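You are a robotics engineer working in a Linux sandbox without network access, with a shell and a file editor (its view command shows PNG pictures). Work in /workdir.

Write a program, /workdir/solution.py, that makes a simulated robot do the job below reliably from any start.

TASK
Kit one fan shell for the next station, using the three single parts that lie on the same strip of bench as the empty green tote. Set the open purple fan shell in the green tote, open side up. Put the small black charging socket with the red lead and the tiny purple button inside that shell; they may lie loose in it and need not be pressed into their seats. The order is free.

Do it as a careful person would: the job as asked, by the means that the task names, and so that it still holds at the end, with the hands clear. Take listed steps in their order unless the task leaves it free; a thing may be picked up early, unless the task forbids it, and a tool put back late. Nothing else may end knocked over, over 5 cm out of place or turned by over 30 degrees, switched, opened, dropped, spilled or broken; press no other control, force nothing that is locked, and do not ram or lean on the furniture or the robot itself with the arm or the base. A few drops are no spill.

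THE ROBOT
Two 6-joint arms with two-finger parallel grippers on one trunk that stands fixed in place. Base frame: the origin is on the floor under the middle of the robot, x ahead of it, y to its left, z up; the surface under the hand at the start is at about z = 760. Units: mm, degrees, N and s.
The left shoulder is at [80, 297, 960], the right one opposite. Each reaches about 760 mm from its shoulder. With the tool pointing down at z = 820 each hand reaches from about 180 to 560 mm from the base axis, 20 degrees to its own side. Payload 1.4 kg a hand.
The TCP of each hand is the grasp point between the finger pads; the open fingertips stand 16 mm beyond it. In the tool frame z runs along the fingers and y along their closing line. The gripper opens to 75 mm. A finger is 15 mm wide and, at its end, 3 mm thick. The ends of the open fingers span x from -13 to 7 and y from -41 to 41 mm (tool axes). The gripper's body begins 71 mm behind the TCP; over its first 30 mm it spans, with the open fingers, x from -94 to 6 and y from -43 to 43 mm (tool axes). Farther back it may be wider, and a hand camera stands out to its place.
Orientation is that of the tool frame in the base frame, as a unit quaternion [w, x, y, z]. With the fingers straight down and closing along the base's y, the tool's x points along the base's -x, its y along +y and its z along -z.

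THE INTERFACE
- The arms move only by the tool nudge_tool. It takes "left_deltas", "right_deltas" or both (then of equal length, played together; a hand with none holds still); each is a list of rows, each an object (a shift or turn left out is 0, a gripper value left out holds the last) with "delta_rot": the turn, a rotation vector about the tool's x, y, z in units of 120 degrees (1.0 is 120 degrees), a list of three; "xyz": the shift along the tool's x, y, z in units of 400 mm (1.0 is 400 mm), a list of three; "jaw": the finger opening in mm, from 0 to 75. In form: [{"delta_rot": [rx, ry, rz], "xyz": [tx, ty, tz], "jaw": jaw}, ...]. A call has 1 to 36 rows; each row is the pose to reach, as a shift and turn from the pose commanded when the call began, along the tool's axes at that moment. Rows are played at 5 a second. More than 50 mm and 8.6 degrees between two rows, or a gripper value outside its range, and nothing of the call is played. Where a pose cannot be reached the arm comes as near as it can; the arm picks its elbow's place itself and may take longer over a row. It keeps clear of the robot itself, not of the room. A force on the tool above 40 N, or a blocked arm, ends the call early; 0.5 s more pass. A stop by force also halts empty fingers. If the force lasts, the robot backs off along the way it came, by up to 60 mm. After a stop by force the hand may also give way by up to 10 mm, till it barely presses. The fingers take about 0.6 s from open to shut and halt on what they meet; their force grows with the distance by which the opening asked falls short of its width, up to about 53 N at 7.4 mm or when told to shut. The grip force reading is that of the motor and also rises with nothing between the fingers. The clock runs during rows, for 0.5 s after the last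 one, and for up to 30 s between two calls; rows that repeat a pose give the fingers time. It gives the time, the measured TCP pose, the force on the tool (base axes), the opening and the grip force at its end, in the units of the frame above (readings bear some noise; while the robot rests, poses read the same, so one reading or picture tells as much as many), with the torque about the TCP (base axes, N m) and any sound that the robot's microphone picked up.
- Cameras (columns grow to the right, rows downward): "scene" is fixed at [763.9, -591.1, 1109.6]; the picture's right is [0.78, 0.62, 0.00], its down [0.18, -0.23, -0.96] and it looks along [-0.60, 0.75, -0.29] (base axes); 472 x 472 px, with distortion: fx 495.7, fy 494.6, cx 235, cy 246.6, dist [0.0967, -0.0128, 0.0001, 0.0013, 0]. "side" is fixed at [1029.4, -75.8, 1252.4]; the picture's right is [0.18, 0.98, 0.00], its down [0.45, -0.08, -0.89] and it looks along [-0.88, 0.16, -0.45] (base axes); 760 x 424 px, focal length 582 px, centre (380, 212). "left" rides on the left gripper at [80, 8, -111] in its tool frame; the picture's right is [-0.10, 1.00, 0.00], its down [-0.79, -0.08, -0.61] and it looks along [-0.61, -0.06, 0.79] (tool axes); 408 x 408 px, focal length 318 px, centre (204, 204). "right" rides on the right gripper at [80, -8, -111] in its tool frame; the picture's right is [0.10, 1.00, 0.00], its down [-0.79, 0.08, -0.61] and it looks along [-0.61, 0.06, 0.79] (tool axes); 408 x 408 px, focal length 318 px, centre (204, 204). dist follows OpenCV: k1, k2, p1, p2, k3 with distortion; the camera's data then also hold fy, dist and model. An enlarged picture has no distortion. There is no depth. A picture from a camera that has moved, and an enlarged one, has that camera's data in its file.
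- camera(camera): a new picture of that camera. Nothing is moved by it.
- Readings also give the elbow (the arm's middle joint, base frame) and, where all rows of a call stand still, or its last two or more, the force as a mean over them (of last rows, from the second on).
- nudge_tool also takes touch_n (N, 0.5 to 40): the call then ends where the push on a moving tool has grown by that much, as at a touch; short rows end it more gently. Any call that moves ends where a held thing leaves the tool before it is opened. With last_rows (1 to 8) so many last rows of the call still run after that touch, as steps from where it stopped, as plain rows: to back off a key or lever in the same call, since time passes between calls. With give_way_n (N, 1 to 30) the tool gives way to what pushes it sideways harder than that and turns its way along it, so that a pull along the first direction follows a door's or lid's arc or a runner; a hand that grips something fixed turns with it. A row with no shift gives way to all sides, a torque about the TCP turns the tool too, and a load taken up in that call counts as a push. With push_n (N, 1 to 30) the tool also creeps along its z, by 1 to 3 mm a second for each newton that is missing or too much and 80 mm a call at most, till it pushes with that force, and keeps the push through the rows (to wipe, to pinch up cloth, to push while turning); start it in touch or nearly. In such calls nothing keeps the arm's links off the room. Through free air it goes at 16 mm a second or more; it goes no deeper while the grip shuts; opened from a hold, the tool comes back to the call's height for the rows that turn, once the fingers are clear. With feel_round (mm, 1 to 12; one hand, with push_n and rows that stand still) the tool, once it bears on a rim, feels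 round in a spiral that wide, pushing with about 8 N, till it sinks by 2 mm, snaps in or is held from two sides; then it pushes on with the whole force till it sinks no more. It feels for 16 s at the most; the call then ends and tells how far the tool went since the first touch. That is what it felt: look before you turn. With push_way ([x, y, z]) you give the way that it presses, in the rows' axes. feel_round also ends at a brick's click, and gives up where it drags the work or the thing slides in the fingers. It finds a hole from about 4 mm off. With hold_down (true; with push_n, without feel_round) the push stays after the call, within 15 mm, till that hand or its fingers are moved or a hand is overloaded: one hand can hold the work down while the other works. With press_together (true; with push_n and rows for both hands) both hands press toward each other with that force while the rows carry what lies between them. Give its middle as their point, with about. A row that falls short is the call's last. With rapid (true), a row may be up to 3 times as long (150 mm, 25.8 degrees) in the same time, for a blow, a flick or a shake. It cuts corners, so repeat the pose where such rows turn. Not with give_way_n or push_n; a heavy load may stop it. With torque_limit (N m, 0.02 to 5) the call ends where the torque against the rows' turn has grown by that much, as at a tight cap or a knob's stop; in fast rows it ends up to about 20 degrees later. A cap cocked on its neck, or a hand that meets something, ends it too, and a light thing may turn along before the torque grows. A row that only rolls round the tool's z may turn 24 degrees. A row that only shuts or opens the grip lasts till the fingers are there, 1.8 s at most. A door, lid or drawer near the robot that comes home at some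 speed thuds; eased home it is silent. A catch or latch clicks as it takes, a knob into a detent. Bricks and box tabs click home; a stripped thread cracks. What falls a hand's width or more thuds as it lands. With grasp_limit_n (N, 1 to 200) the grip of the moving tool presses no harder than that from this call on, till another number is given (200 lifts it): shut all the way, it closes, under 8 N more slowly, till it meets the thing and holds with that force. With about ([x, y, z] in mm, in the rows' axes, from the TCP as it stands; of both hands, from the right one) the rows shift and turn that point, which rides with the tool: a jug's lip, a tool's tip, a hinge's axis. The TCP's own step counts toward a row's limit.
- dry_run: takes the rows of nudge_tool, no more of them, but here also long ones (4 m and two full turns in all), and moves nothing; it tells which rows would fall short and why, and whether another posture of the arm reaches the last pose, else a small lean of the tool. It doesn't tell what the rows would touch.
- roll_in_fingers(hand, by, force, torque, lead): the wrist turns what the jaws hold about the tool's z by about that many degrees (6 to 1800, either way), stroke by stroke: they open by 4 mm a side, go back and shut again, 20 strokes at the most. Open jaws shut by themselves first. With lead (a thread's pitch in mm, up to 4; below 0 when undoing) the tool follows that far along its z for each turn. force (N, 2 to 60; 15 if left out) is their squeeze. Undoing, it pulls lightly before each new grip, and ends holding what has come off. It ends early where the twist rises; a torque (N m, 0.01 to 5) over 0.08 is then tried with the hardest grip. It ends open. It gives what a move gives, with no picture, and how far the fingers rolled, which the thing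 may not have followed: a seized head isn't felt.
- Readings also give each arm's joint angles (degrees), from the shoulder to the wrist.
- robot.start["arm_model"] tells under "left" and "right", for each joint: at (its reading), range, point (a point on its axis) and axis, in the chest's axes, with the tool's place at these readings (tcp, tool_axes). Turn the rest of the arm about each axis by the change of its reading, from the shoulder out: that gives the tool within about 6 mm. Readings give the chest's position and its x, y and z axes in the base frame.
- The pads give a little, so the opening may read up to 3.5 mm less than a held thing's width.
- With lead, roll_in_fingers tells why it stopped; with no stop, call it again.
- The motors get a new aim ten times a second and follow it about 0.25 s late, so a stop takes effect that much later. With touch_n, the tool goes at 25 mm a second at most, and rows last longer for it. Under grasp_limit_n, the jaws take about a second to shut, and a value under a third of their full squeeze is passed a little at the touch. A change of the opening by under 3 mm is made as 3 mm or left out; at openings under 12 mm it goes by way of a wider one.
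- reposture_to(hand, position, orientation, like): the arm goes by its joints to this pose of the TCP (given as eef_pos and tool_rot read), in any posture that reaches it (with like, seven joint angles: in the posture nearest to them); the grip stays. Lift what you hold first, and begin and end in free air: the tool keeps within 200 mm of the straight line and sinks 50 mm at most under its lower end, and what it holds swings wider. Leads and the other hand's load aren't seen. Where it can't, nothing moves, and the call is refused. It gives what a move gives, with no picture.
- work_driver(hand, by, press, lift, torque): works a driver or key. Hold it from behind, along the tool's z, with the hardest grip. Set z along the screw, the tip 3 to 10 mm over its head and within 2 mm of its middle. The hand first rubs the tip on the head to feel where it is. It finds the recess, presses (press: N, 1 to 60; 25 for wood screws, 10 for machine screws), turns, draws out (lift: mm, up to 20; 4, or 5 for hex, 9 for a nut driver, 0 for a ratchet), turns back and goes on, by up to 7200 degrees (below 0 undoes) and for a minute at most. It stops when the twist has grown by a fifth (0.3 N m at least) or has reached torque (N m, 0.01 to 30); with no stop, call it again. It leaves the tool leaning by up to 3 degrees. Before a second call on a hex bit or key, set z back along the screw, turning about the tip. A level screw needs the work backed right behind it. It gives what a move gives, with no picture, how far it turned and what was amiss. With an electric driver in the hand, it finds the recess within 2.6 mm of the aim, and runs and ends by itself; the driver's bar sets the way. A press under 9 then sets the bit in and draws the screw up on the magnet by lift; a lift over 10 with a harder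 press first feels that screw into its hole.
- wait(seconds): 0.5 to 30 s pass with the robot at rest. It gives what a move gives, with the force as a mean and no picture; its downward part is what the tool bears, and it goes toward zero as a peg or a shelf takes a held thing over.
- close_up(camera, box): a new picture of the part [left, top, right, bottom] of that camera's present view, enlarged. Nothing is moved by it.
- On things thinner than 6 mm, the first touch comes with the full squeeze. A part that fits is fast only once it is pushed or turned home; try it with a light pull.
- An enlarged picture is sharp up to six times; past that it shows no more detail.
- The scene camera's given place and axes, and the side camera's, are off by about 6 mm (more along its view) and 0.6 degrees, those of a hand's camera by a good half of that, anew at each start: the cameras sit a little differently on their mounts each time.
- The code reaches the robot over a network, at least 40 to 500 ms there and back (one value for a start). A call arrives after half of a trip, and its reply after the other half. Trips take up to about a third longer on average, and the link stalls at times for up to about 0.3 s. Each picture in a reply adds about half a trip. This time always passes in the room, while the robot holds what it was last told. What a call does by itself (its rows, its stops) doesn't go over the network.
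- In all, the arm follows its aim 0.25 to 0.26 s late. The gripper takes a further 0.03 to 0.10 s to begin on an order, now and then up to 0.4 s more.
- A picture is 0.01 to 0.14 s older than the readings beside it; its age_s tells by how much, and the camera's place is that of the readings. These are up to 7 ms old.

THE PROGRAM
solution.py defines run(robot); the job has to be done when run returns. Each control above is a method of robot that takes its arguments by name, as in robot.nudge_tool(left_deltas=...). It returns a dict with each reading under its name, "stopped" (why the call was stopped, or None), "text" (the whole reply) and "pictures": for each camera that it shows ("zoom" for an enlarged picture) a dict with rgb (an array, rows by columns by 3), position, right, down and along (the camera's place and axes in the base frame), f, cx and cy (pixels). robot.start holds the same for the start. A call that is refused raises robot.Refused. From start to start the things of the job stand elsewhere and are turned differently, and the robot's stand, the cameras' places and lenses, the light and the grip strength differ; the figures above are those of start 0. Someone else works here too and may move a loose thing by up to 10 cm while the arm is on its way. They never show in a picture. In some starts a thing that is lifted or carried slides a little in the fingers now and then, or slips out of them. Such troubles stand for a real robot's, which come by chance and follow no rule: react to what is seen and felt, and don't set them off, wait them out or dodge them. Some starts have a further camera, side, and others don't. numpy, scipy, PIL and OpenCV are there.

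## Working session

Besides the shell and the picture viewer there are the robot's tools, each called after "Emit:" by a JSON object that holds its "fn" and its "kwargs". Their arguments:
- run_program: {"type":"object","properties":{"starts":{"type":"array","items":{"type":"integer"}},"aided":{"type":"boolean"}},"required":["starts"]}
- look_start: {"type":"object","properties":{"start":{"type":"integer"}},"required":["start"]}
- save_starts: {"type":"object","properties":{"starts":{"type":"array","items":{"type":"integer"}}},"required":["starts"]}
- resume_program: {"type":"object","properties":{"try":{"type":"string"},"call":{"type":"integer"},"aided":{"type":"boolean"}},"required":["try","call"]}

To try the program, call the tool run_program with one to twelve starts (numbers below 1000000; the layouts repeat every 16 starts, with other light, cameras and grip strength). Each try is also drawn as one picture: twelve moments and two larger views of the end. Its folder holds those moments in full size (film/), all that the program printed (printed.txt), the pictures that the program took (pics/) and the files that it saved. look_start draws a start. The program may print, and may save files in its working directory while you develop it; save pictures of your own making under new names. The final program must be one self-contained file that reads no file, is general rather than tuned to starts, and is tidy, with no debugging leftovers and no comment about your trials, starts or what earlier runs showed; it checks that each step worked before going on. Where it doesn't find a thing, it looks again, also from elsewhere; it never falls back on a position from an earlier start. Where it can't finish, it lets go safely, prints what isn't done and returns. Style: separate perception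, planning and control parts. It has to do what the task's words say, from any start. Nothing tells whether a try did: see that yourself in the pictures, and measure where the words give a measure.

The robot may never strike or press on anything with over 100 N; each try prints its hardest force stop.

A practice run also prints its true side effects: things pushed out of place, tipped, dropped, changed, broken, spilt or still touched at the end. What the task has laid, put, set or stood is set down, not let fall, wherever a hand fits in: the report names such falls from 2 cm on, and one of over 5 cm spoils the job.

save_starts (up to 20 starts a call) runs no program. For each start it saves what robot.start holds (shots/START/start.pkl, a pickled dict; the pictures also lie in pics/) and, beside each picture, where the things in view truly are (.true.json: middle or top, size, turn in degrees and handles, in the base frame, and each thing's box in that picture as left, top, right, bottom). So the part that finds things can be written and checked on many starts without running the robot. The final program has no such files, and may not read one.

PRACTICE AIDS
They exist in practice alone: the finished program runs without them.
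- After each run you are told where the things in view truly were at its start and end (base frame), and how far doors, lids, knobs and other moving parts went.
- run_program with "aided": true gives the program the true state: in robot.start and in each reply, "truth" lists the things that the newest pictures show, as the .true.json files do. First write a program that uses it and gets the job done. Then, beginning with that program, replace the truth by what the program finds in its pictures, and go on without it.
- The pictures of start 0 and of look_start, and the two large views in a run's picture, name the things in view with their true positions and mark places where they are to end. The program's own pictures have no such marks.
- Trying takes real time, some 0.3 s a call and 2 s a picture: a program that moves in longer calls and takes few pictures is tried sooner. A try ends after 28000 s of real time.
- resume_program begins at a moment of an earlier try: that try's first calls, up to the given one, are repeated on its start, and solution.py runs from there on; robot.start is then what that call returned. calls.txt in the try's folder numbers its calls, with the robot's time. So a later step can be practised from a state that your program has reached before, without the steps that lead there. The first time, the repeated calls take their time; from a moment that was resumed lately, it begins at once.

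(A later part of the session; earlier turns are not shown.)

```bash
cd /workdir && ls && wc -l src/*.py && cat build.py && cat src/p1_geometry.py
```

```text
build.py
dev
pics
runs
shots
solution.py
src
start0
view
  251 src/p1_geometry.py
  537 src/p2_perception.py
  207 src/p3_planning.py
  140 src/p4_control.py
  369 src/p5_job.py
 1504 total
import glob,sys,re
src='\n\n'.join(open(f).read() for f in sorted(glob.glob('/workdir/src/p*.py')))
if len(sys.argv)>1 and sys.argv[1]!='final':
    t=open('/workdir/dev/tail.py').read()
    has=lambda ns:repr(tuple(n for n in ns if f'def {n}(' in src))
    t=t.replace('__SETBACKS__',sys.argv[1]).replace('__BEFORE__',has(('calibrate','search','measure','pick','put','free_hand','prepare','inspect','right_shell','drag_clear')))
    t=t.replace('__AFTER__',has(('find_tote','find_shell','find_button','find_socket','track_tote','find_button_in_shell','find_in_shell','button_in_shell','socket_in_shell','held_shell','open_side_up','track')))
    src+=t
    if len(sys.argv)>2: src+=open(sys.argv[2]).read()
open('/workdir/solution.py','w').write(src);compile(src,'s','exec');print(len(src.splitlines()),'lines')
"""Kit one fan shell: the shell goes into the green tote, the button and the socket into the shell.

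Each arm first calibrates itself against the tote and its own fingers. Every part is then found with
the hand camera, measured again on the way down, gripped, set down and checked in a new picture.
Lengths are in mm and angles in degrees; a pose is a 4 x 4 matrix in the base frame.
"""
import copy
import itertools
from collections import Counter
from contextlib import suppress
from dataclasses import dataclass
from functools import cached_property

import cv2
import numpy as np
from scipy import ndimage
from scipy.spatial.transform import Rotation

# ======================================================================================================
# Geometry: poses, the shapes of the things and the arm's kinematics
# ======================================================================================================

TOTE, SHELL, BUTTON, SOCKET = "tote", "fan shell", "button", "charging socket"

BENCH_Z = 760.0
STRIP_X, STRIP_Y = (170.0, 670.0), (-560.0, 600.0)  # the bench on this side of the conveyor
TOTE_SIZE, TOTE_WALL, TOTE_FLOOR = np.array([229.0, 198.0, 60.0]), 11.0, 3.0
SHELL_SIZE, SHELL_WALL, SHELL_FLOOR = np.array([105.0, 44.5, 27.0]), 1.6, 2.0  # its x runs towards its fork
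TIP_Z = 15.0  # the fingertips, along the tool's z
JAW_OPEN = 75.0


def shift(x=0.0, y=0.0, z=0.0):
    pose = np.eye(4)
    pose[:3, 3] = x, y, z
    return pose


def turn(x=0.0, y=0.0, z=0.0):
    """A turn about the origin, by a rotation vector."""
    pose = np.eye(4)
    pose[:3, :3] = cv2.Rodrigues(np.radians([x, y, z]))[0]
    return pose


def flat_pose(x, y, z, yaw):
    return shift(x, y, z) @ turn(z=yaw)


def upright(pose):
    """The level pose with the same place and yaw."""
    return flat_pose(*place_of(pose), yaw_of(pose))


def inverse(pose):
    return np.linalg.inv(pose)


def carry(pose, points):
    """Points of a body in the frame that its pose (or a stack of poses) is given in."""
    return np.asarray(points) @ np.swapaxes(pose[..., :3, :3], -1, -2) + pose[..., None, :3, 3]


def place_of(pose):
    return pose[..., :3, 3]


def tip_of(tool):
    return tool[..., :3, 3] + TIP_Z * tool[..., :3, 2]


def yaw_of(pose):
    return np.degrees(np.arctan2(pose[..., 1, 0], pose[..., 0, 0]))


def difference(a, b):
    """Distance and angle between two poses."""
    cosine = (np.einsum("...ij,...ij->...", a[..., :3, :3], b[..., :3, :3]) - 1) / 2
    return np.linalg.norm(place_of(a) - place_of(b), axis=-1), np.degrees(np.arccos(np.clip(cosine, -1, 1)))


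def slid(pose, x, y, yaw):
    """The pose after sliding and turning on the spot."""
    moved = turn(z=yaw) @ pose
    moved[:3, 3] = place_of(pose) + (x, y, 0.0)
    return moved


def combinations(*choices):
    return np.array(list(itertools.product(*choices)), float)


def rounded_rectangle(length, width, radius, z):
    corners = []
    for quarter, (sx, sy) in enumerate([(1, 1), (-1, 1), (-1, -1), (1, -1)]):
        for angle in np.radians(90 * quarter + np.linspace(0, 90, 5)):
            corners.append((sx * (length / 2 - radius) + radius * np.cos(angle),
                            sy * (width / 2 - radius) + radius * np.sin(angle), z))
    return corners


# A shape is a list of convex pieces, each given by its corners. The origin is the middle of its underside.

def tote_shape():
    length, width, height = TOTE_SIZE
    lip = rounded_rectangle(length, width, 16, height) + rounded_rectangle(length, width, 16, height - 2)
    body = rounded_rectangle(length - 11, width - 11, 8, height - 2) + rounded_rectangle(length - 12, width - 12, 8, 1)
    return [np.array(lip), np.array(body)]


def shell_shape():
    end, side, height = SHELL_SIZE[0] / 2, SHELL_SIZE[1] / 2, SHELL_SIZE[2]
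    plan = [(-end, side - 3), (1 - end, side - 1), (3 - end, side), (32, side)]
    box = [(x, sign * y, z) for x, y in plan for sign in (1, -1) for z in (0, height)]
    radius = height / 2
    profile = [(0, 0), (0, height)] + [(end - radius + radius * np.cos(a), radius + radius * np.sin(a))
                                       for a in np.radians(np.linspace(-90, 90, 9))]
    prongs = [[(x, sign * y, z) for x, z in profile for y in (side - 10, side)] for sign in (1, -1)]
    return [np.array(piece) for piece in [box] + prongs]


def button_shape():
    plan = [(5.5, -4.5), (-5.5, -4.5)] + [(5.5 * np.cos(a), 5.5 * np.sin(a) - 1)
                                          for a in np.radians(np.linspace(0, 180, 7))]
    return [np.array([(x, y, z) for x, y in plan for z in (0, 5)])]


# A finger's sections: height above its tip, from x, to x, inner and outer face (beyond half the opening).
FINGER_SECTIONS = np.array([(0, -5.3, 6, 0.3, 2.7), (27.4, -30, 6.6, 0.7, 7.2), (51, -49, 6.5, 2, 19),
                            (62, -64, 6.5, 2.5, 25), (71, -96, 6.5, 3, 30), (86, -96, 6.5, 3, 30)])


def finger_section(height, jaw, sign):
    """The corners of a finger's section, in the tool frame."""
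    x0, x1, y0, y1 = (np.interp(height, FINGER_SECTIONS[:, 0], column) for column in FINGER_SECTIONS.T[1:])
    return [(x, sign * (jaw / 2 + y), TIP_Z - height) for x, y in [(x0, y0), (x1, y0), (x1, y1), (x0, y1)]]


def finger_shape(jaw):
    return [np.array(finger_section(low, jaw, sign) + finger_section(high, jaw, sign))
            for sign in (1, -1) for low, high in itertools.pairwise(FINGER_SECTIONS[:, 0])]


SHAPES = {TOTE: tote_shape(), SHELL: shell_shape(), BUTTON: button_shape()}
PALM = combinations((-96, 6.5), (-50, 50), (-64, -95))


def walls_of(size, thickness):
    """The four walls of an open box, each as its lowest and its highest corner."""
    x, y, z = size[0] / 2, size[1] / 2, size[2]
    return [[(-x, -y, -50), (x, thickness - y, z)], [(-x, y - thickness, -50), (x, y, z)],
            [(-x, -y, -50), (thickness - x, y, z)], [(x - thickness, -y, -50), (x, y, z)]]


TOTE_WALLS = np.array(walls_of(TOTE_SIZE, TOTE_WALL))
SHELL_WALLS = np.array(walls_of(SHELL_SIZE, SHELL_WALL)[:3] + [
    [(20, -22, -50), (54, 22, 15)],  # the seats and the fork
    [(10.5, -22, -50), (15.5, -12.5, 17)], [(10.5, 12.5, -50), (15.5, 22, 17)],  # the posts
    [(-52, -22, -50), (-45, -14.5, 27)], [(-52, 14.5, -50), (-45, 22, 27)]])  # the screw bosses


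def lies_within(point, pose, size, margin=0.0):
    """Whether a point, seen from above, is inside the outline of an upright thing by that margin."""
    local = carry(inverse(pose), np.atleast_2d(point))
    return bool(np.all(np.abs(local[:, :2]) < size[:2] / 2 - margin))


def floor_at(point, tote):
    """The height of what a loose thing rests on there."""
    return BENCH_Z + TOTE_FLOOR * (tote is not None and lies_within(point, tote, TOTE_SIZE, TOTE_WALL / 2))


class Kinematics:
    """One arm's chain of joints, and what its readings are off by."""

    JOINTS = [0, 1, 3, 4, 5, 6]

    def __init__(self, start, side):
        self.side, model = side, start["arm_model"][side]
        origin, axes = np.array(start["chest position"]), np.array(start["chest axes"])
        self.home = np.array(model["at"])[self.JOINTS]
        self.lowest, self.highest = np.array(model["range"])[self.JOINTS].T
        self.points = np.array(model["point"])[self.JOINTS] @ axes + origin
        self.axes = np.array(model["axis"])[self.JOINTS] @ axes
        self.axes /= np.linalg.norm(self.axes, axis=1, keepdims=True)
        self.crosses = np.array([np.cross(np.eye(3), axis) for axis in self.axes])
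        self.home_tool = shift(*(np.array(model["tcp"]) @ axes + origin))
        self.home_tool[:3, :3] = Rotation.from_matrix((np.array(model["tool_axes"]) @ axes).T).as_matrix()
        self.joint_error = np.zeros(6)
        self.base_error = np.zeros(3)
        self.camera_error = np.zeros(3)

    def chain(self, joints):
        """The tool's pose and the Jacobian (per degree), for one set of joint angles or a stack."""
        angles = np.radians(joints - self.home)[..., None, None]
        steps = np.zeros(angles.shape[:-2] + (4, 4))
        turns = np.eye(3) + np.sin(angles) * self.crosses + (1 - np.cos(angles)) * (self.crosses @ self.crosses)
        steps[..., :3, :3] = turns
        steps[..., :3, 3] = self.points - np.einsum("...jab,jb->...ja", turns, self.points)
        steps[..., 3, 3] = 1
        for joint in range(1, 6):
            steps[..., joint, :, :] = steps[..., joint - 1, :, :] @ steps[..., joint, :, :]
        tool = steps[..., 5, :, :] @ self.home_tool
        axes = np.einsum("...jab,jb->...ja", steps[..., :3, :3], self.axes)
        points = np.einsum("...jab,jb->...ja", steps[..., :3, :3], self.points) + place_of(steps)
        sweep = np.radians(np.cross(axes, place_of(tool)[..., None, :] - points))
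        return tool, np.swapaxes(np.concatenate([sweep, axes], axis=-1), -1, -2)

    def read_tool(self, joints):
        return self.chain(joints)[0]

    def true_tool(self, joints):
        return shift(*self.base_error) @ self.read_tool(joints + self.joint_error)

    def bearing(self, point):
        """The direction from the arm's first axis to a point."""
        away = point - self.points[0]
        return np.degrees(np.arctan2(away[..., 1], away[..., 0]))

    def solve(self, tools, seed=None):
        """Joint readings at which the tool truly has these poses, and whether each pose is reached."""
        goal = shift(*-self.base_error) @ tools
        if seed is None:
            bearing, home_bearing = self.bearing(place_of(goal)), self.bearing(self.points[3])
            joints = np.zeros(bearing.shape + (6,)) + (0, 35, 75, 65, 90, 0)
            joints[..., 0] = self.home[0] + self.axes[0, 2] * (bearing - home_bearing)
            roll = (yaw_of(goal) - bearing) % 360 - 180
            joints[..., 5] = np.sign(self.axes[5, 2]) * roll
        else:
            joints = np.zeros(goal.shape[:-2] + (6,)) + seed
        for _ in range(11):
            reached = np.clip(joints, self.lowest + 2, self.highest - 2)
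            tool, step = self.step_towards(goal, reached + self.joint_error)
            joints = reached + step / np.maximum(1, np.abs(step).max(axis=-1, keepdims=True) / 30)
        distance, angle = difference(tool, goal)
        return reached, (distance < 0.5) & (angle < 0.5)

    def step_towards(self, goal, joints):
        """The tool's pose at these joint angles, and the change of them that leads towards a goal."""
        tool, jacobian = self.chain(joints)
        twist = np.degrees(np.cross(tool[..., :3, :3], goal[..., :3, :3], axis=-2).sum(axis=-1) / 2)
        miss = np.concatenate([place_of(goal) - place_of(tool), twist], axis=-1)[..., None]
        transposed = np.swapaxes(jacobian, -1, -2)
        return tool, np.linalg.solve(transposed @ jacobian + 1e-3 * np.eye(6), transposed @ miss)[..., 0]

    def joints_in(self, reading):
        """The joint angles of a reading, made finer by its tool pose."""
        joints = np.array(reading[f"{self.side}_joint angles"])[self.JOINTS]
        tool = shift(*reading[f"{self.side}_eef_pos"])
        tool[:3, :3] = Rotation.from_quat(np.roll(reading[f"{self.side}_tool_rot"], -1)).as_matrix()
        return joints + self.step_towards(tool, joints)[1]
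```

```bash
cd /workdir && cat src/p2_perception.py
```

```text
# ======================================================================================================
# Perception
# ======================================================================================================

def white_of(rgb, guess=None):
    """The colour of grey in a hand camera's picture: that of the bench, first guessed from the gripper."""
    pixels = cv2.blur(rgb, (4, 4))[::4, ::4].astype(float) + 1
    if guess is None:
        guess = np.median(pixels[-8:, 30:-30].reshape(-1, 3), axis=0)
    white = guess / guess.mean()
    pixels = pixels.reshape(-1, 3)
    bright = pixels[(pixels.mean(axis=1) > 125) & (pixels.max(axis=1) < 245)]
    colours = bright / bright.mean(axis=1, keepdims=True)
    for spread in (0.10, 0.05, 0.025):
        alike = np.abs(colours / white - 1).max(axis=1) < spread
        if alike.sum() > 0.06 * len(pixels):
            white = np.median(colours[alike], axis=0)
    return white


class View:
    """A hand camera's picture, with the camera's pose as the arm's calibration now has it."""

    def __init__(self, picture, kinematics, joints, jaw, white):
        self.rgb, self.kinematics, self.joints, self.jaw, self.white = picture["rgb"], kinematics, joints, jaw, white
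        self.size = self.rgb.shape[:2]
        self.focal = np.array([picture["f"], picture.get("fy", picture["f"])])
        self.centre = np.array([picture["cx"], picture["cy"]]) - 0.5
        if picture.get("dist") is not None:
            matrix = np.array([[self.focal[0], 0, self.centre[0]], [0, self.focal[1], self.centre[1]], [0, 0, 1]])
            self.rgb = cv2.undistort(self.rgb, matrix, np.array(picture["dist"]))
        self.read_camera = shift(*picture["position"])
        axes = np.column_stack([picture["right"], picture["down"], picture["along"]])
        self.read_camera[:3, :3] = Rotation.from_matrix(axes).as_matrix()
        self.mount = inverse(kinematics.read_tool(joints)) @ self.read_camera
        self.refresh()

    def refresh(self):
        self.tool = self.kinematics.true_tool(self.joints)
        self.camera = self.tool @ shift(*self.kinematics.camera_error) @ self.mount

    def project(self, points):
        local = (np.asarray(points) - place_of(self.camera)) @ self.camera[:3, :3]
        return self.centre + self.focal * local[..., :2] / np.maximum(local[..., 2:], 5.0)

    def on_plane(self, pixels, z):
        """Where the rays through these pixels meet a level plane."""
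        flat = (np.asarray(pixels, float) - self.centre) / self.focal
        rays = np.concatenate([flat, np.ones_like(flat[..., :1])], axis=-1) @ self.camera[:3, :3].T
        return place_of(self.camera) + rays * (z - self.camera[2, 3]) / np.minimum(rays[..., 2:], -0.02)

    def pixels_per_mm(self, point):
        return self.focal[0] / max((point - place_of(self.camera)) @ self.camera[:3, 2], 30.0)

    def hulls(self, shape, pose):
        flat = [self.project(carry(pose, piece)) for piece in shape]
        return [points[cv2.convexHull(points.astype(np.float32), returnPoints=False)[:, 0]] for points in flat]

    def silhouette(self, shape, pose):
        mask = np.zeros(self.size, np.uint8)
        for hull in self.hulls(shape, pose):
            cv2.fillConvexPoly(mask, np.round(hull * 4).astype(np.int32), 1, shift=2)
        return mask > 0

    def from_above(self, image, pose, half_size, resolution, outside=0.0):
        """An image resampled on the xy plane of a pose: columns run along its x, rows along its y."""
        x, y = (np.arange(-half, half + resolution / 2, resolution) for half in half_size)
        grid = np.stack(np.broadcast_arrays(x[None, :], y[:, None], 0.0), axis=-1)
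        pixels = self.project(carry(pose, grid)).astype(np.float32)
        return cv2.remap(image.astype(np.float32), pixels, None, cv2.INTER_LINEAR, borderValue=outside)

    @cached_property
    def balanced(self):
        return cv2.GaussianBlur(self.rgb.astype(np.float32), (0, 0), 0.9) / self.white.astype(np.float32)

    @cached_property
    def brightness(self):
        return self.balanced.mean(axis=2)

    @cached_property
    def colour(self):
        """Red and blue less green; burnt-out pixels have no colour."""
        burnt = np.clip((cv2.GaussianBlur(self.rgb.min(axis=2).astype(np.float32), (0, 0), 0.9) - 232) / 12, 0, 1)
        return (self.balanced[..., ::2] - self.balanced[..., 1:2]) * (1 - burnt[..., None])

    @cached_property
    def tint(self):
        return np.moveaxis(self.colour / (self.brightness[..., None] + 15), 2, 0)

    @cached_property
    def hand(self):
        """The pixels that the hand hides."""
        mask = self.silhouette(finger_shape(self.jaw) + [PALM], self.tool)
        return grown(mask, 1.6 * self.pixels_per_mm(tip_of(self.tool)))

    @cached_property
    def purple(self):
        red, blue = self.tint
        return (red + blue > 0.11) & (red > 0.005) & (blue > 0.05) & (blue > 0.6 * red) & ~self.hand

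    @cached_property
    def green(self):
        red, blue = self.tint
        return (red < -0.13) & (blue < -0.09) & ~self.hand

    @cached_property
    def light_green(self):
        """The green that is lighter than the conveyor's."""
        bench, green = (np.percentile(np.r_[self.brightness[mask], 0], 90) for mask in (~self.hand, self.green))
        return self.green & (self.brightness > max(0.37 * bench, 0.55 * green))

    @cached_property
    def before_tote(self):
        """The pixels at which the hand or the shell may hide the tote."""
        return self.hand | grown(self.purple, 3)

    @cached_property
    def red(self):
        red, blue = self.tint
        return (red > 0.09) & (red > 2.5 * np.abs(blue)) & ~self.hand


def grown(mask, pixels):
    return cv2.distanceTransform((~mask).astype(np.uint8), cv2.DIST_L2, 5) <= pixels


def blobs(mask, gap=0.0):
    """The pixels (column, row) of each patch of a mask, the largest first; gaps this wide don't part them."""
    labels = ndimage.label(grown(mask, gap / 2), np.ones((3, 3)))[0] * mask
    patches = [np.column_stack(where[::-1]) for where in ndimage.value_indices(labels, ignore_value=0).values()]
    return sorted(patches, key=len, reverse=True)


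def on_strip(point):
    return STRIP_X[0] < point[0] < STRIP_X[1] and STRIP_Y[0] < point[1] < STRIP_Y[1]


def outward_normals(hull):
    edges = np.roll(hull, -1, axis=0) - hull
    lengths = np.linalg.norm(edges, axis=1) + 1e-9
    return np.column_stack([edges[:, 1], -edges[:, 0]]) / lengths[:, None], lengths


def outline_distance(hulls, pixels):
    """How far each pixel lies outside the union of convex outlines (negative inside)."""
    distances = []
    for hull in hulls:
        normals = outward_normals(hull)[0]
        distances.append((pixels @ normals.T - (hull * normals).sum(axis=1)).max(axis=1))
    return np.min(distances, axis=0)


def trace_outline(hulls, image, hidden, reach, contrast):
    """Where an image falls off across an expected outline: those pixels, and at how many places it looked."""
    spacing = max(2.0, cv2.arcLength(cv2.convexHull(np.clip(np.vstack(hulls), 0, len(image)).astype(np.float32)),
                                     True) / 220)
    points, normals = [], []
    for hull in hulls:
        outward, lengths = outward_normals(hull)
        ends = np.cumsum(lengths)
        along = np.arange(0, ends[-1], spacing)
        edge = np.searchsorted(ends, along)
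        share = 1 - (ends[edge] - along) / lengths[edge]
        points.append(hull[edge] + share[:, None] * (np.roll(hull, -1, axis=0) - hull)[edge])
        normals.append(outward[edge])
    points, normals = np.vstack(points), np.vstack(normals)
    outer = (outline_distance(hulls, points + normals) > 0.3) & np.all((0 < points) & (points < len(image)), axis=1)
    points, normals = points[outer], normals[outer]
    if not outer.any():
        return points, 0
    steps = np.arange(-np.ceil(reach) - 1.5, np.ceil(reach) + 1.6, 0.5)
    probes = (points[:, None] + steps[None, :, None] * normals[:, None]).astype(np.float32)
    values = cv2.remap(np.where(hidden, np.nan, image).astype(np.float32), probes, None, cv2.INTER_LINEAR,
                       borderValue=np.nan)
    falls = values[:, :-4] - values[:, 4:]
    seen = np.isfinite(falls[:, falls.shape[1] // 2])
    falls = np.nan_to_num(falls)
    best = 1 + np.argmax((falls * (1 - 0.4 * np.abs(steps[2:-2]) / steps[-1]))[:, 1:-1], axis=1)
    before, peak, after = (falls[np.arange(len(best)), best + k] for k in (-1, 0, 1))
    offset = steps[best + 2] + 0.25 * np.clip((before - after) / np.minimum(before - 2 * peak + after, -1e-6), -1, 1)
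    found = seen & (peak > contrast) & (np.minimum(before, after) > 0)
    return (points + offset[:, None] * normals)[found], int(seen.sum())


def robust_solve(residuals, unknowns, doubt, scale, noise, rounds=6):
    """Least squares in which residuals beyond scale lose their hold, and each unknown is doubted about zero."""
    unknowns, doubt = np.array(unknowns, float), np.asarray(doubt, float)
    for _ in range(rounds):
        now = residuals(unknowns)
        slopes = np.column_stack([(residuals(unknowns + step) - now) / 0.02 for step in 0.02 * np.eye(len(doubt))])
        weighted = slopes.T / (1 + (now / scale) ** 2) / noise ** 2
        change = np.linalg.solve(weighted @ slopes + np.diag(doubt ** -2), weighted @ now + unknowns / doubt ** 2)
        unknowns -= change
        if np.abs(change).max() < 0.03:
            break
    return unknowns


def thing_image(view, name):
    """An image in which the thing is brighter than what is round it, and its least contrast."""
    purpleness = view.tint.mean(axis=0)
    return (np.clip(-purpleness, 0, 0.22), 0.04) if name == TOTE else (np.clip(purpleness, -0.15, 0.10), 0.016)


@dataclass
class Fit:
    pose: np.ndarray
    match: float  # how well the visible outline or pattern agrees with the picture, up to 1
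    shown: float  # the share of the thing that is in view
    overlap: float = 0.0  # of the expected silhouette and the thing's colour
    edges: np.ndarray = None

    @property
    def quality(self):
        return self.match + self.overlap


def fit_outline(view, name, pose_from, doubt, reaches, hidden):
    """Fits a thing's outline to the picture. pose_from maps the unknowns, each with its doubt, to a pose."""
    shape = SHAPES[name]
    image, contrast = thing_image(view, name)
    unknowns = np.zeros(len(doubt))
    scale = view.pixels_per_mm(place_of(pose_from(*unknowns)))
    tolerance = max(1.5, 0.35 * scale)
    for reach in reaches:
        reach = max(2.5, reach * scale)
        edges, _ = trace_outline(view.hulls(shape, pose_from(*unknowns)), image, hidden, reach, contrast)
        if len(edges) < 8:
            break
        unknowns = robust_solve(lambda trial: outline_distance(view.hulls(shape, pose_from(*trial)), edges),
                                unknowns, doubt, reach / 3, 2.0)
    pose = pose_from(*unknowns)
    hulls = view.hulls(shape, pose)
    edges, looked = trace_outline(hulls, image, hidden, 3 * tolerance, contrast)
    match = np.sum(np.abs(outline_distance(hulls, edges)) < tolerance) / max(looked, 1)
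    expected = view.silhouette(shape, pose) & ~hidden
    coloured = (view.green if name == TOTE else view.purple) & ~hidden & grown(expected, 6 * scale)
    area = cv2.contourArea(cv2.convexHull(np.vstack(hulls).astype(np.float32)))
    overlap = (expected & coloured).sum() / max((expected | coloured).sum(), 1)
    return Fit(pose, match, expected.sum() / area, overlap, edges)


def fit_resting(view, name, guess, reaches, hidden, doubt=(40, 40, 40)):
    return fit_outline(view, name, lambda x, y, yaw: slid(guess, x, y, yaw), doubt, reaches, hidden)


def find_tote(view):
    """The tote's likeliest pose in a picture, with no earlier knowledge of it."""
    resolution, half = 6.0, 27
    middle = shift(np.mean(STRIP_X), np.mean(STRIP_Y), BENCH_Z + 0.8 * TOTE_SIZE[2])
    extent = np.array([np.ptp(STRIP_X), np.ptp(STRIP_Y)]) / 2
    evidence = np.where(view.before_tote, 0, np.where(view.green, view.light_green, -1.5))
    evidence = view.from_above(evidence, middle, extent, resolution)
    best = (0.2 * TOTE_SIZE[0] * TOTE_SIZE[1] / resolution ** 2, None)
    for yaw in range(0, 180, 6):
        kernel = np.zeros((2 * half + 1, 2 * half + 1), np.float32)
        corners = cv2.boxPoints(((half, half), tuple(TOTE_SIZE[:2] / resolution), yaw))
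        cv2.fillConvexPoly(kernel, np.round(corners * 16).astype(np.int32), 1.0, shift=4)
        _, score, _, cell = cv2.minMaxLoc(cv2.filter2D(evidence, -1, kernel, borderType=cv2.BORDER_CONSTANT))
        if score > best[0]:
            best = score, flat_pose(*(place_of(middle)[:2] - extent + resolution * np.array(cell)), BENCH_Z, yaw)
    if best[1] is None:
        return None
    fits = [fit_outline(view, TOTE, lambda x, y, z, *angles: best[1] @ shift(x, y, z) @ turn(*angles) @ turn(z=yaw),
                        (30, 30, 4, 2, 2, 20), (25, 10, 4), view.before_tote) for yaw in (0, 90)]
    fit = max(fits, key=lambda one: one.quality)
    rim = view.project(carry(fit.pose, [(0, 0, TOTE_SIZE[2])])[0])
    fit.pose = flat_pose(*view.on_plane(rim, BENCH_Z + TOTE_SIZE[2])[:2], BENCH_Z, yaw_of(fit.pose))
    return fit if fit.overlap > 0.7 and fit.match > 0.5 else None


def tote_has_moved(view, tote):
    """Whether a picture lacks green where the tote should be, or has it beside the tote."""
    scale = view.pixels_per_mm(place_of(tote) + (0, 0, TOTE_SIZE[2]))
    expected = view.silhouette(SHAPES[TOTE], tote)
    lacking = ~grown(~expected, 14 * scale) & (view.tint[0] > -0.04) & ~view.before_tote
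    stray = view.light_green & ~grown(expected, 14 * scale)
    middle = flat_pose(*place_of(tote)[:2], BENCH_Z + TOTE_SIZE[2] / 2, 0)
    return any(view.from_above(~grown(~mask, 3), middle, (260, 260), 5).sum() * 5 ** 2 > 900 for mask in (lacking, stray))


def track_tote(view, tote):
    """The tote's pose, measured near an earlier one: the earlier one if little of it shows, None if it is gone."""
    fit = fit_resting(view, TOTE, tote, (12, 4), view.before_tote, (5, 5, 1.5))
    if fit.match > 0.85 and fit.shown > 0.1 and difference(fit.pose, tote)[0] < 15:
        return fit.pose
    return None if tote_has_moved(view, tote) else tote


def calibrate_camera(kinematics, views):
    """Finds where the camera sits on the hand from the outline of the open fingers."""
    tips = [piece for piece in finger_shape(JAW_OPEN) if piece[:, 2].min() > TIP_Z - 55]

    def outlines(view, error):
        return view.hulls(tips, view.tool @ shift(*(kinematics.camera_error - error)))

    def edges_in(view, error, reach):
        below_tips = np.indices(view.size)[0] > view.project(tip_of(view.tool))[1] + 55
        return trace_outline(outlines(view, error), -np.log(view.brightness + 10), below_tips, reach, 0.15)[0]

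    estimate = kinematics.camera_error
    for reach in (20, 8, 3):
        edges = [edges_in(view, estimate, reach) for view in views]
        estimate = robust_solve(lambda error: np.concatenate([outline_distance(outlines(view, error), found)
                                                              for view, found in zip(views, edges)]),
                                estimate, [3, 3, 3], reach / 5, 1.0)
    kinematics.camera_error = estimate


def calibrate_joints(kinematics, views, fits):
    """Finds the joints' errors with which several pictures show one tote on the bench, and gives its pose."""
    doubt = [0.4, 0.6, 0.8, 3.5, 2.5, 3.0] + [6, 6, 6] + [1e5] * 3  # the joints, the tool's place, the tote
    kinematics.joint_error, kinematics.base_error = np.zeros(6), np.zeros(3)
    ahead = kinematics.solve(shift(400, kinematics.points[0, 1], BENCH_Z + 100) @ turn(y=180))[0]

    def apply(unknowns):
        kinematics.joint_error = unknowns[:6]
        swing = place_of(kinematics.read_tool(ahead + unknowns[:6]) - kinematics.read_tool(ahead))
        kinematics.base_error = unknowns[6:9] - swing
        for view in views:
            view.refresh()
        return flat_pose(unknowns[9], unknowns[10], BENCH_Z, unknowns[11])

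    def distances(unknowns, edges):
        tote = apply(unknowns)
        return [outline_distance(view.hulls(SHAPES[TOTE], tote), found) for view, found in zip(views, edges)]

    def solve(unknowns, edges, scale):
        return robust_solve(lambda trial: np.concatenate(distances(trial, edges)), unknowns, doubt, scale, 4.0, 10)

    best, edges = max(fits, key=lambda fit: fit.shown).pose, [fit.edges for fit in fits]
    unknowns = min((solve(np.r_[np.zeros(9), place_of(best)[:2], yaw_of(best) + yaw], edges, 5.0) for yaw in (0, 90)),
                   key=lambda trial: np.minimum(np.abs(np.concatenate(distances(trial, edges))), 8).sum())
    for reach in (10, 6):
        tote, edges = apply(unknowns), []
        for view in views:
            image, contrast = thing_image(view, TOTE)
            edges.append(trace_outline(view.hulls(SHAPES[TOTE], tote), image, view.hand, reach, contrast)[0])
        unknowns = solve(unknowns, edges, reach / 4)
    return apply(unknowns)


def hidden_at(view, point, tote):
    """The pixels that can't show a thing lying there: the hand, and the tote's walls in front of it."""
    if tote is None:
        return view.hand
    camera, target = carry(inverse(tote), [place_of(view.camera), point])
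    walls = []
    for low, high in TOTE_WALLS:
        across = np.argmin(high - low)
        if (camera[across] < high[across] < target[across] + 3) or (camera[across] > low[across] > target[across] - 3):
            walls.append(combinations(*zip(np.r_[low[:2], 0], high)))
    return view.hand | (grown(view.silhouette(walls, tote), 3 * view.pixels_per_mm(point)) & grown(view.green, 1))


def patches(view, mask, tote, height, gap):
    """The patches of a mask as things of that height on the strip: their points and their area."""
    for pixels in blobs(mask, gap * view.pixels_per_mm(view.on_plane(np.array(view.size) / 3, BENCH_Z)))[:12]:
        middle = view.on_plane(pixels.mean(axis=0), BENCH_Z + height)
        if on_strip(middle):
            points = view.on_plane(pixels, floor_at(middle, tote) + height)
            yield points, len(pixels) / view.pixels_per_mm(middle) ** 2


def long_axis(points):
    (x, y), (length, width), yaw = cv2.minAreaRect(points[:, :2].astype(np.float32))
    return np.array([x, y, points[0, 2]]), yaw + 90 * (length < width)


@dataclass(frozen=True)
class Pattern:
    """The narrow light or dark lines by which a part is known from above."""
    middle: tuple  # in the part's frame
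    radius: float
    channels: tuple  # the mix of red, green and blue that shows it best
    polarity: int  # 1 for light lines, -1 for dark ones
    widest: float  # of its lines
    resolution: float
    strokes: list  # of strength, width (None fills the hull) and points; later ones cover earlier ones


def both_sides(strength, width, points):
    return [(strength, width, np.multiply(points, (1, sign, 1))) for sign in (1, -1)]


LEAST_MATCH = 0.5
PATTERNS = {
    SHELL: Pattern((0, 0, 27), 66, (0.8, -0.6, 0.8), 1, 4.5, 0.5, [
        *both_sides(1, 1.5, [(-51.7, 0, 27), (-51.7, 20, 27), (-50.2, 21.5, 27), (40, 21.5, 27), (45, 21.5, 25.8)]),
        *both_sides(1, 3.5, [(-47.3, 17, 27)] * 2),
        *both_sides(1, 1.5, [(30, 12.7, 14), (53.7, 12.7, 14), (53.7, 21, 14)])]),
    BUTTON: Pattern((0, 0, 5), 10, (0.4, 0.2, 0.4), 1, 2.8, 0.25, [
        (1, 1.0, [(4.75, -3.7, 5), (4.6, -0.3, 5), (3.6, 2, 5), (1.9, 3.3, 5), (0, 3.7, 5), (-1.9, 3.3, 5),
                  (-3.6, 2, 5), (-4.6, -0.3, 5), (-4.75, -3.7, 5), (4.75, -3.7, 5)]),
        (1, 1.0, [(-2.6, -0.6, 5), (2.6, -0.6, 5)])]),
    SOCKET: Pattern((18, 0, 3.5), 34, (0, 0.6, 0.4), -1, 9, 0.5, [
        (1, None, combinations((-2.3, 4.3), (-6, 6), (0.3, 6.5))),
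        (1, None, combinations((4, 6), (-3.3, 3.3), (1.5, 5.5))),
        (1, 2.0, [(6, -0.5, 3.5), (14, -3.5, 3.5), (24, -6.3, 3.5), (32, -8.3, 3.5), (39, -9.8, 3.5)]),
        (0, None, combinations((-4.2, 3.6), (-4.5, 4.5), (7,)))])}


def match_pattern(view, name, middle, turns, reach, hidden):
    """The best fit of a part's pattern, turned by one of these rotations, within reach of a place for its middle."""
    pattern = PATTERNS[name]
    resolution, steps = pattern.resolution, int(reach / pattern.resolution)
    half_size = [pattern.radius + steps * resolution] * 2
    size = int(2 * pattern.radius / resolution) + 1
    image = pattern.polarity * np.log(np.maximum(view.balanced @ pattern.channels, 0) + 15)
    seen = view.from_above(image, shift(*middle), half_size, resolution)
    shown = view.from_above(~hidden, shift(*middle), half_size, resolution) > 0.99
    disc = cv2.getStructuringElement(cv2.MORPH_ELLIPSE, (int(pattern.widest / resolution) | 1,) * 2)
    lines = np.tanh(cv2.morphologyEx(seen, cv2.MORPH_TOPHAT, disc) / (0.3 if pattern.polarity > 0 else 0.7)) * shown
    nearness = 1 - 0.08 * (np.linalg.norm(np.indices((2 * steps + 1,) * 2) - steps, axis=0) / steps) ** 2

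    def attempt(rotation):
        pose, drawn = shift(*middle) @ rotation @ shift(*np.negative(pattern.middle)), np.zeros((size, size), np.uint8)
        for strength, width, points in pattern.strokes:
            flat = (view.on_plane(view.project(carry(pose, points)), middle[2]) - middle)[:, :2]
            cells = np.round(16 * (flat + pattern.radius) / resolution).astype(np.int32)
            if width is None:
                cv2.fillConvexPoly(drawn, cv2.convexHull(cells), 255 * strength, shift=4)
            else:
                cv2.polylines(drawn, [cells], False, 255 * strength, int(width / resolution) - 1, cv2.LINE_AA, 4)
        drawn = cv2.GaussianBlur(drawn / np.float32(255), (0, 0), 1.0)
        blurred = cv2.GaussianBlur(drawn, (0, 0), 0.35 * pattern.widest / resolution)
        _, score, _, cell = cv2.minMaxLoc(cv2.matchTemplate(lines, drawn - blurred, cv2.TM_CCORR) * nearness)
        return score, cell, pose, drawn, blurred

    _, (column, row), pose, drawn, blurred = max(map(attempt, turns), key=lambda found: found[0])
    window = np.s_[row:row + size, column:column + size]
    judged = shown[window] & (blurred > 0.02)
    expected, found = (image[judged] - image[judged].sum() / max(judged.sum(), 1) for image in (drawn, lines[window]))
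    likeness = expected @ found / (np.sqrt((expected @ expected) * (found @ found + 0.003 * len(found))) + 1e-6)
    pose = shift(*resolution * (np.array([column, row]) - steps)) @ pose
    return Fit(pose, likeness, (drawn * shown[window]).sum() / drawn.sum())


def match_turned(view, name, pose, angles, reach, hidden):
    """The best fit of a part's pattern near a pose, turned from it by one of these angles."""
    rotation = shift(*-place_of(pose)) @ pose
    return match_pattern(view, name, carry(pose, [PATTERNS[name].middle])[0],
                         [turn(z=angle) @ rotation for angle in angles], reach, hidden)


def find_shell(view, tote):
    """The shell, by its purple outline. The fit's match is that of its rim, which shows if it is open side up."""
    for points, area in patches(view, view.purple, tote, 0.6 * SHELL_SIZE[2], 8):
        if area < 900:
            continue
        middle, yaw = long_axis(points)
        hidden = hidden_at(view, middle, tote)
        guesses = [flat_pose(*middle[:2], floor_at(middle, tote), yaw + flip) for flip in (0, 180)]
        outline = max((fit_resting(view, SHELL, guess, (14, 5, 2), hidden) for guess in guesses),
                      key=lambda fit: fit.quality)
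        rough = match_turned(view, SHELL, outline.pose, combinations(range(-12, 13, 2), (0, 180)).sum(axis=1), 22, hidden)
        rim = match_turned(view, SHELL, rough.pose, np.arange(-1.5, 2, 0.5), 2, hidden)
        if rim.match > LEAST_MATCH:
            return rim
        if outline.overlap > 0.4:
            return Fit(outline.pose, rim.match, outline.shown)
    return None


def find_button(view, tote, shell):
    """The button, where it lies outside the shell."""
    mask = view.purple
    if shell is not None:
        mask = mask & ~grown(view.silhouette(SHAPES[SHELL], shell), 4 * view.pixels_per_mm(place_of(shell)))
    fits = []
    for points, area in patches(view, mask, tote, 3, 3):
        if not 15 < area < 260:
            continue
        middle = long_axis(points)[0]
        guess, hidden = shift(*middle[:2], floor_at(middle, tote)), hidden_at(view, middle, tote)
        rim = match_turned(view, BUTTON, guess, range(0, 360, 10), 5, hidden)
        outline = fit_resting(view, BUTTON, guess, (2.5, 1), hidden, (5, 5, 40))
        if rim.match > 0.7 and rim.shown > 0.6:
            fits.append(Fit(rim.pose, rim.match, rim.shown, 1.0))
        elif outline.overlap > 0.45 and outline.quality > 0.95 and outline.shown > 0.6:
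            fits.append(outline)
    return max(fits, key=lambda fit: fit.quality, default=None)


def find_socket(view, tote):
    """The socket, as a dark pattern along a red lead. Its x runs towards the lead; it may lie either way up."""
    fits = []
    for points, area in itertools.islice(patches(view, view.red, tote, PATTERNS[SOCKET].middle[2], 20), 3):
        if 3 < area < 400:
            middle = points.mean(axis=0)
            hidden = hidden_at(view, middle, tote)
            for way_up in (1, -1):
                turns = [turn(z=yaw) @ np.diag([1, way_up, 1, 1]) for yaw in range(0, 360, 4)]
                rough = match_pattern(view, SOCKET, middle, turns, 20, hidden)
                fits.append(match_turned(view, SOCKET, rough.pose, range(-3, 4), 2, hidden))
    return max((fit for fit in fits if fit.match > LEAST_MATCH), key=lambda fit: fit.match * fit.shown, default=None)


def find_button_in_shell(view, tote, shell):
    """The button's light rim on the flat part of the shell's floor."""
    opening, floor = combinations((-50, 40), (-19, 19), (SHELL_SIZE[2],)), combinations((-48, 21), (-20, 20), (7,))
    hidden = hidden_at(view, place_of(shell), tote) | ~view.silhouette([opening], shell) | ~view.silhouette([floor], shell)
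    fit = match_turned(view, BUTTON, shell @ shift(-12, 0, SHELL_FLOOR), range(0, 360, 12), 34, hidden)
    return fit if fit.match > 0.58 and fit.shown > 0.6 else None


def find(view, name, tote):
    if name == TOTE:
        return find_tote(view)
    if name == SOCKET:
        return find_socket(view, tote)
    shell = find_shell(view, tote)
    return shell if name == SHELL else find_button(view, tote, shell and shell.pose)


def lies_open_in(shell, tote):
    """Whether a fit of the shell has it inside the tote, with its open side up."""
    corners = carry(shell.pose, rounded_rectangle(*SHELL_SIZE[:2], 1, 0))
    return shell.match > LEAST_MATCH and lies_within(corners, tote, TOTE_SIZE)


def find_in_or_near(view, close_up, name, tote, shell):
    """A small part in a close-up of the shell, or else in the whole picture round it."""
    inside = find_button_in_shell(close_up, tote, shell) if name == BUTTON else find_socket(close_up, tote)
    return inside or find(view, name, tote)


def track(view, name, pose, tote):
    """A part's pose, measured near an earlier one: the earlier one if its place is hidden, None if it is gone."""
    hidden = hidden_at(view, place_of(pose), tote)
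    fit = match_turned(view, name, pose, (-8, 0, 8) if name == BUTTON else range(-5, 6), 18, hidden)
    if fit.match > LEAST_MATCH and fit.shown > 0.25:
        return fit.pose
    fit = find(view, name, tote)
    if fit and difference(fit.pose, pose)[0] < 18:
        return slid(pose, *place_of(fit.pose - pose)[:2], 0)
    return pose if not fit and match_turned(view, name, pose, [0], 1, hidden).shown < 0.4 else None
```

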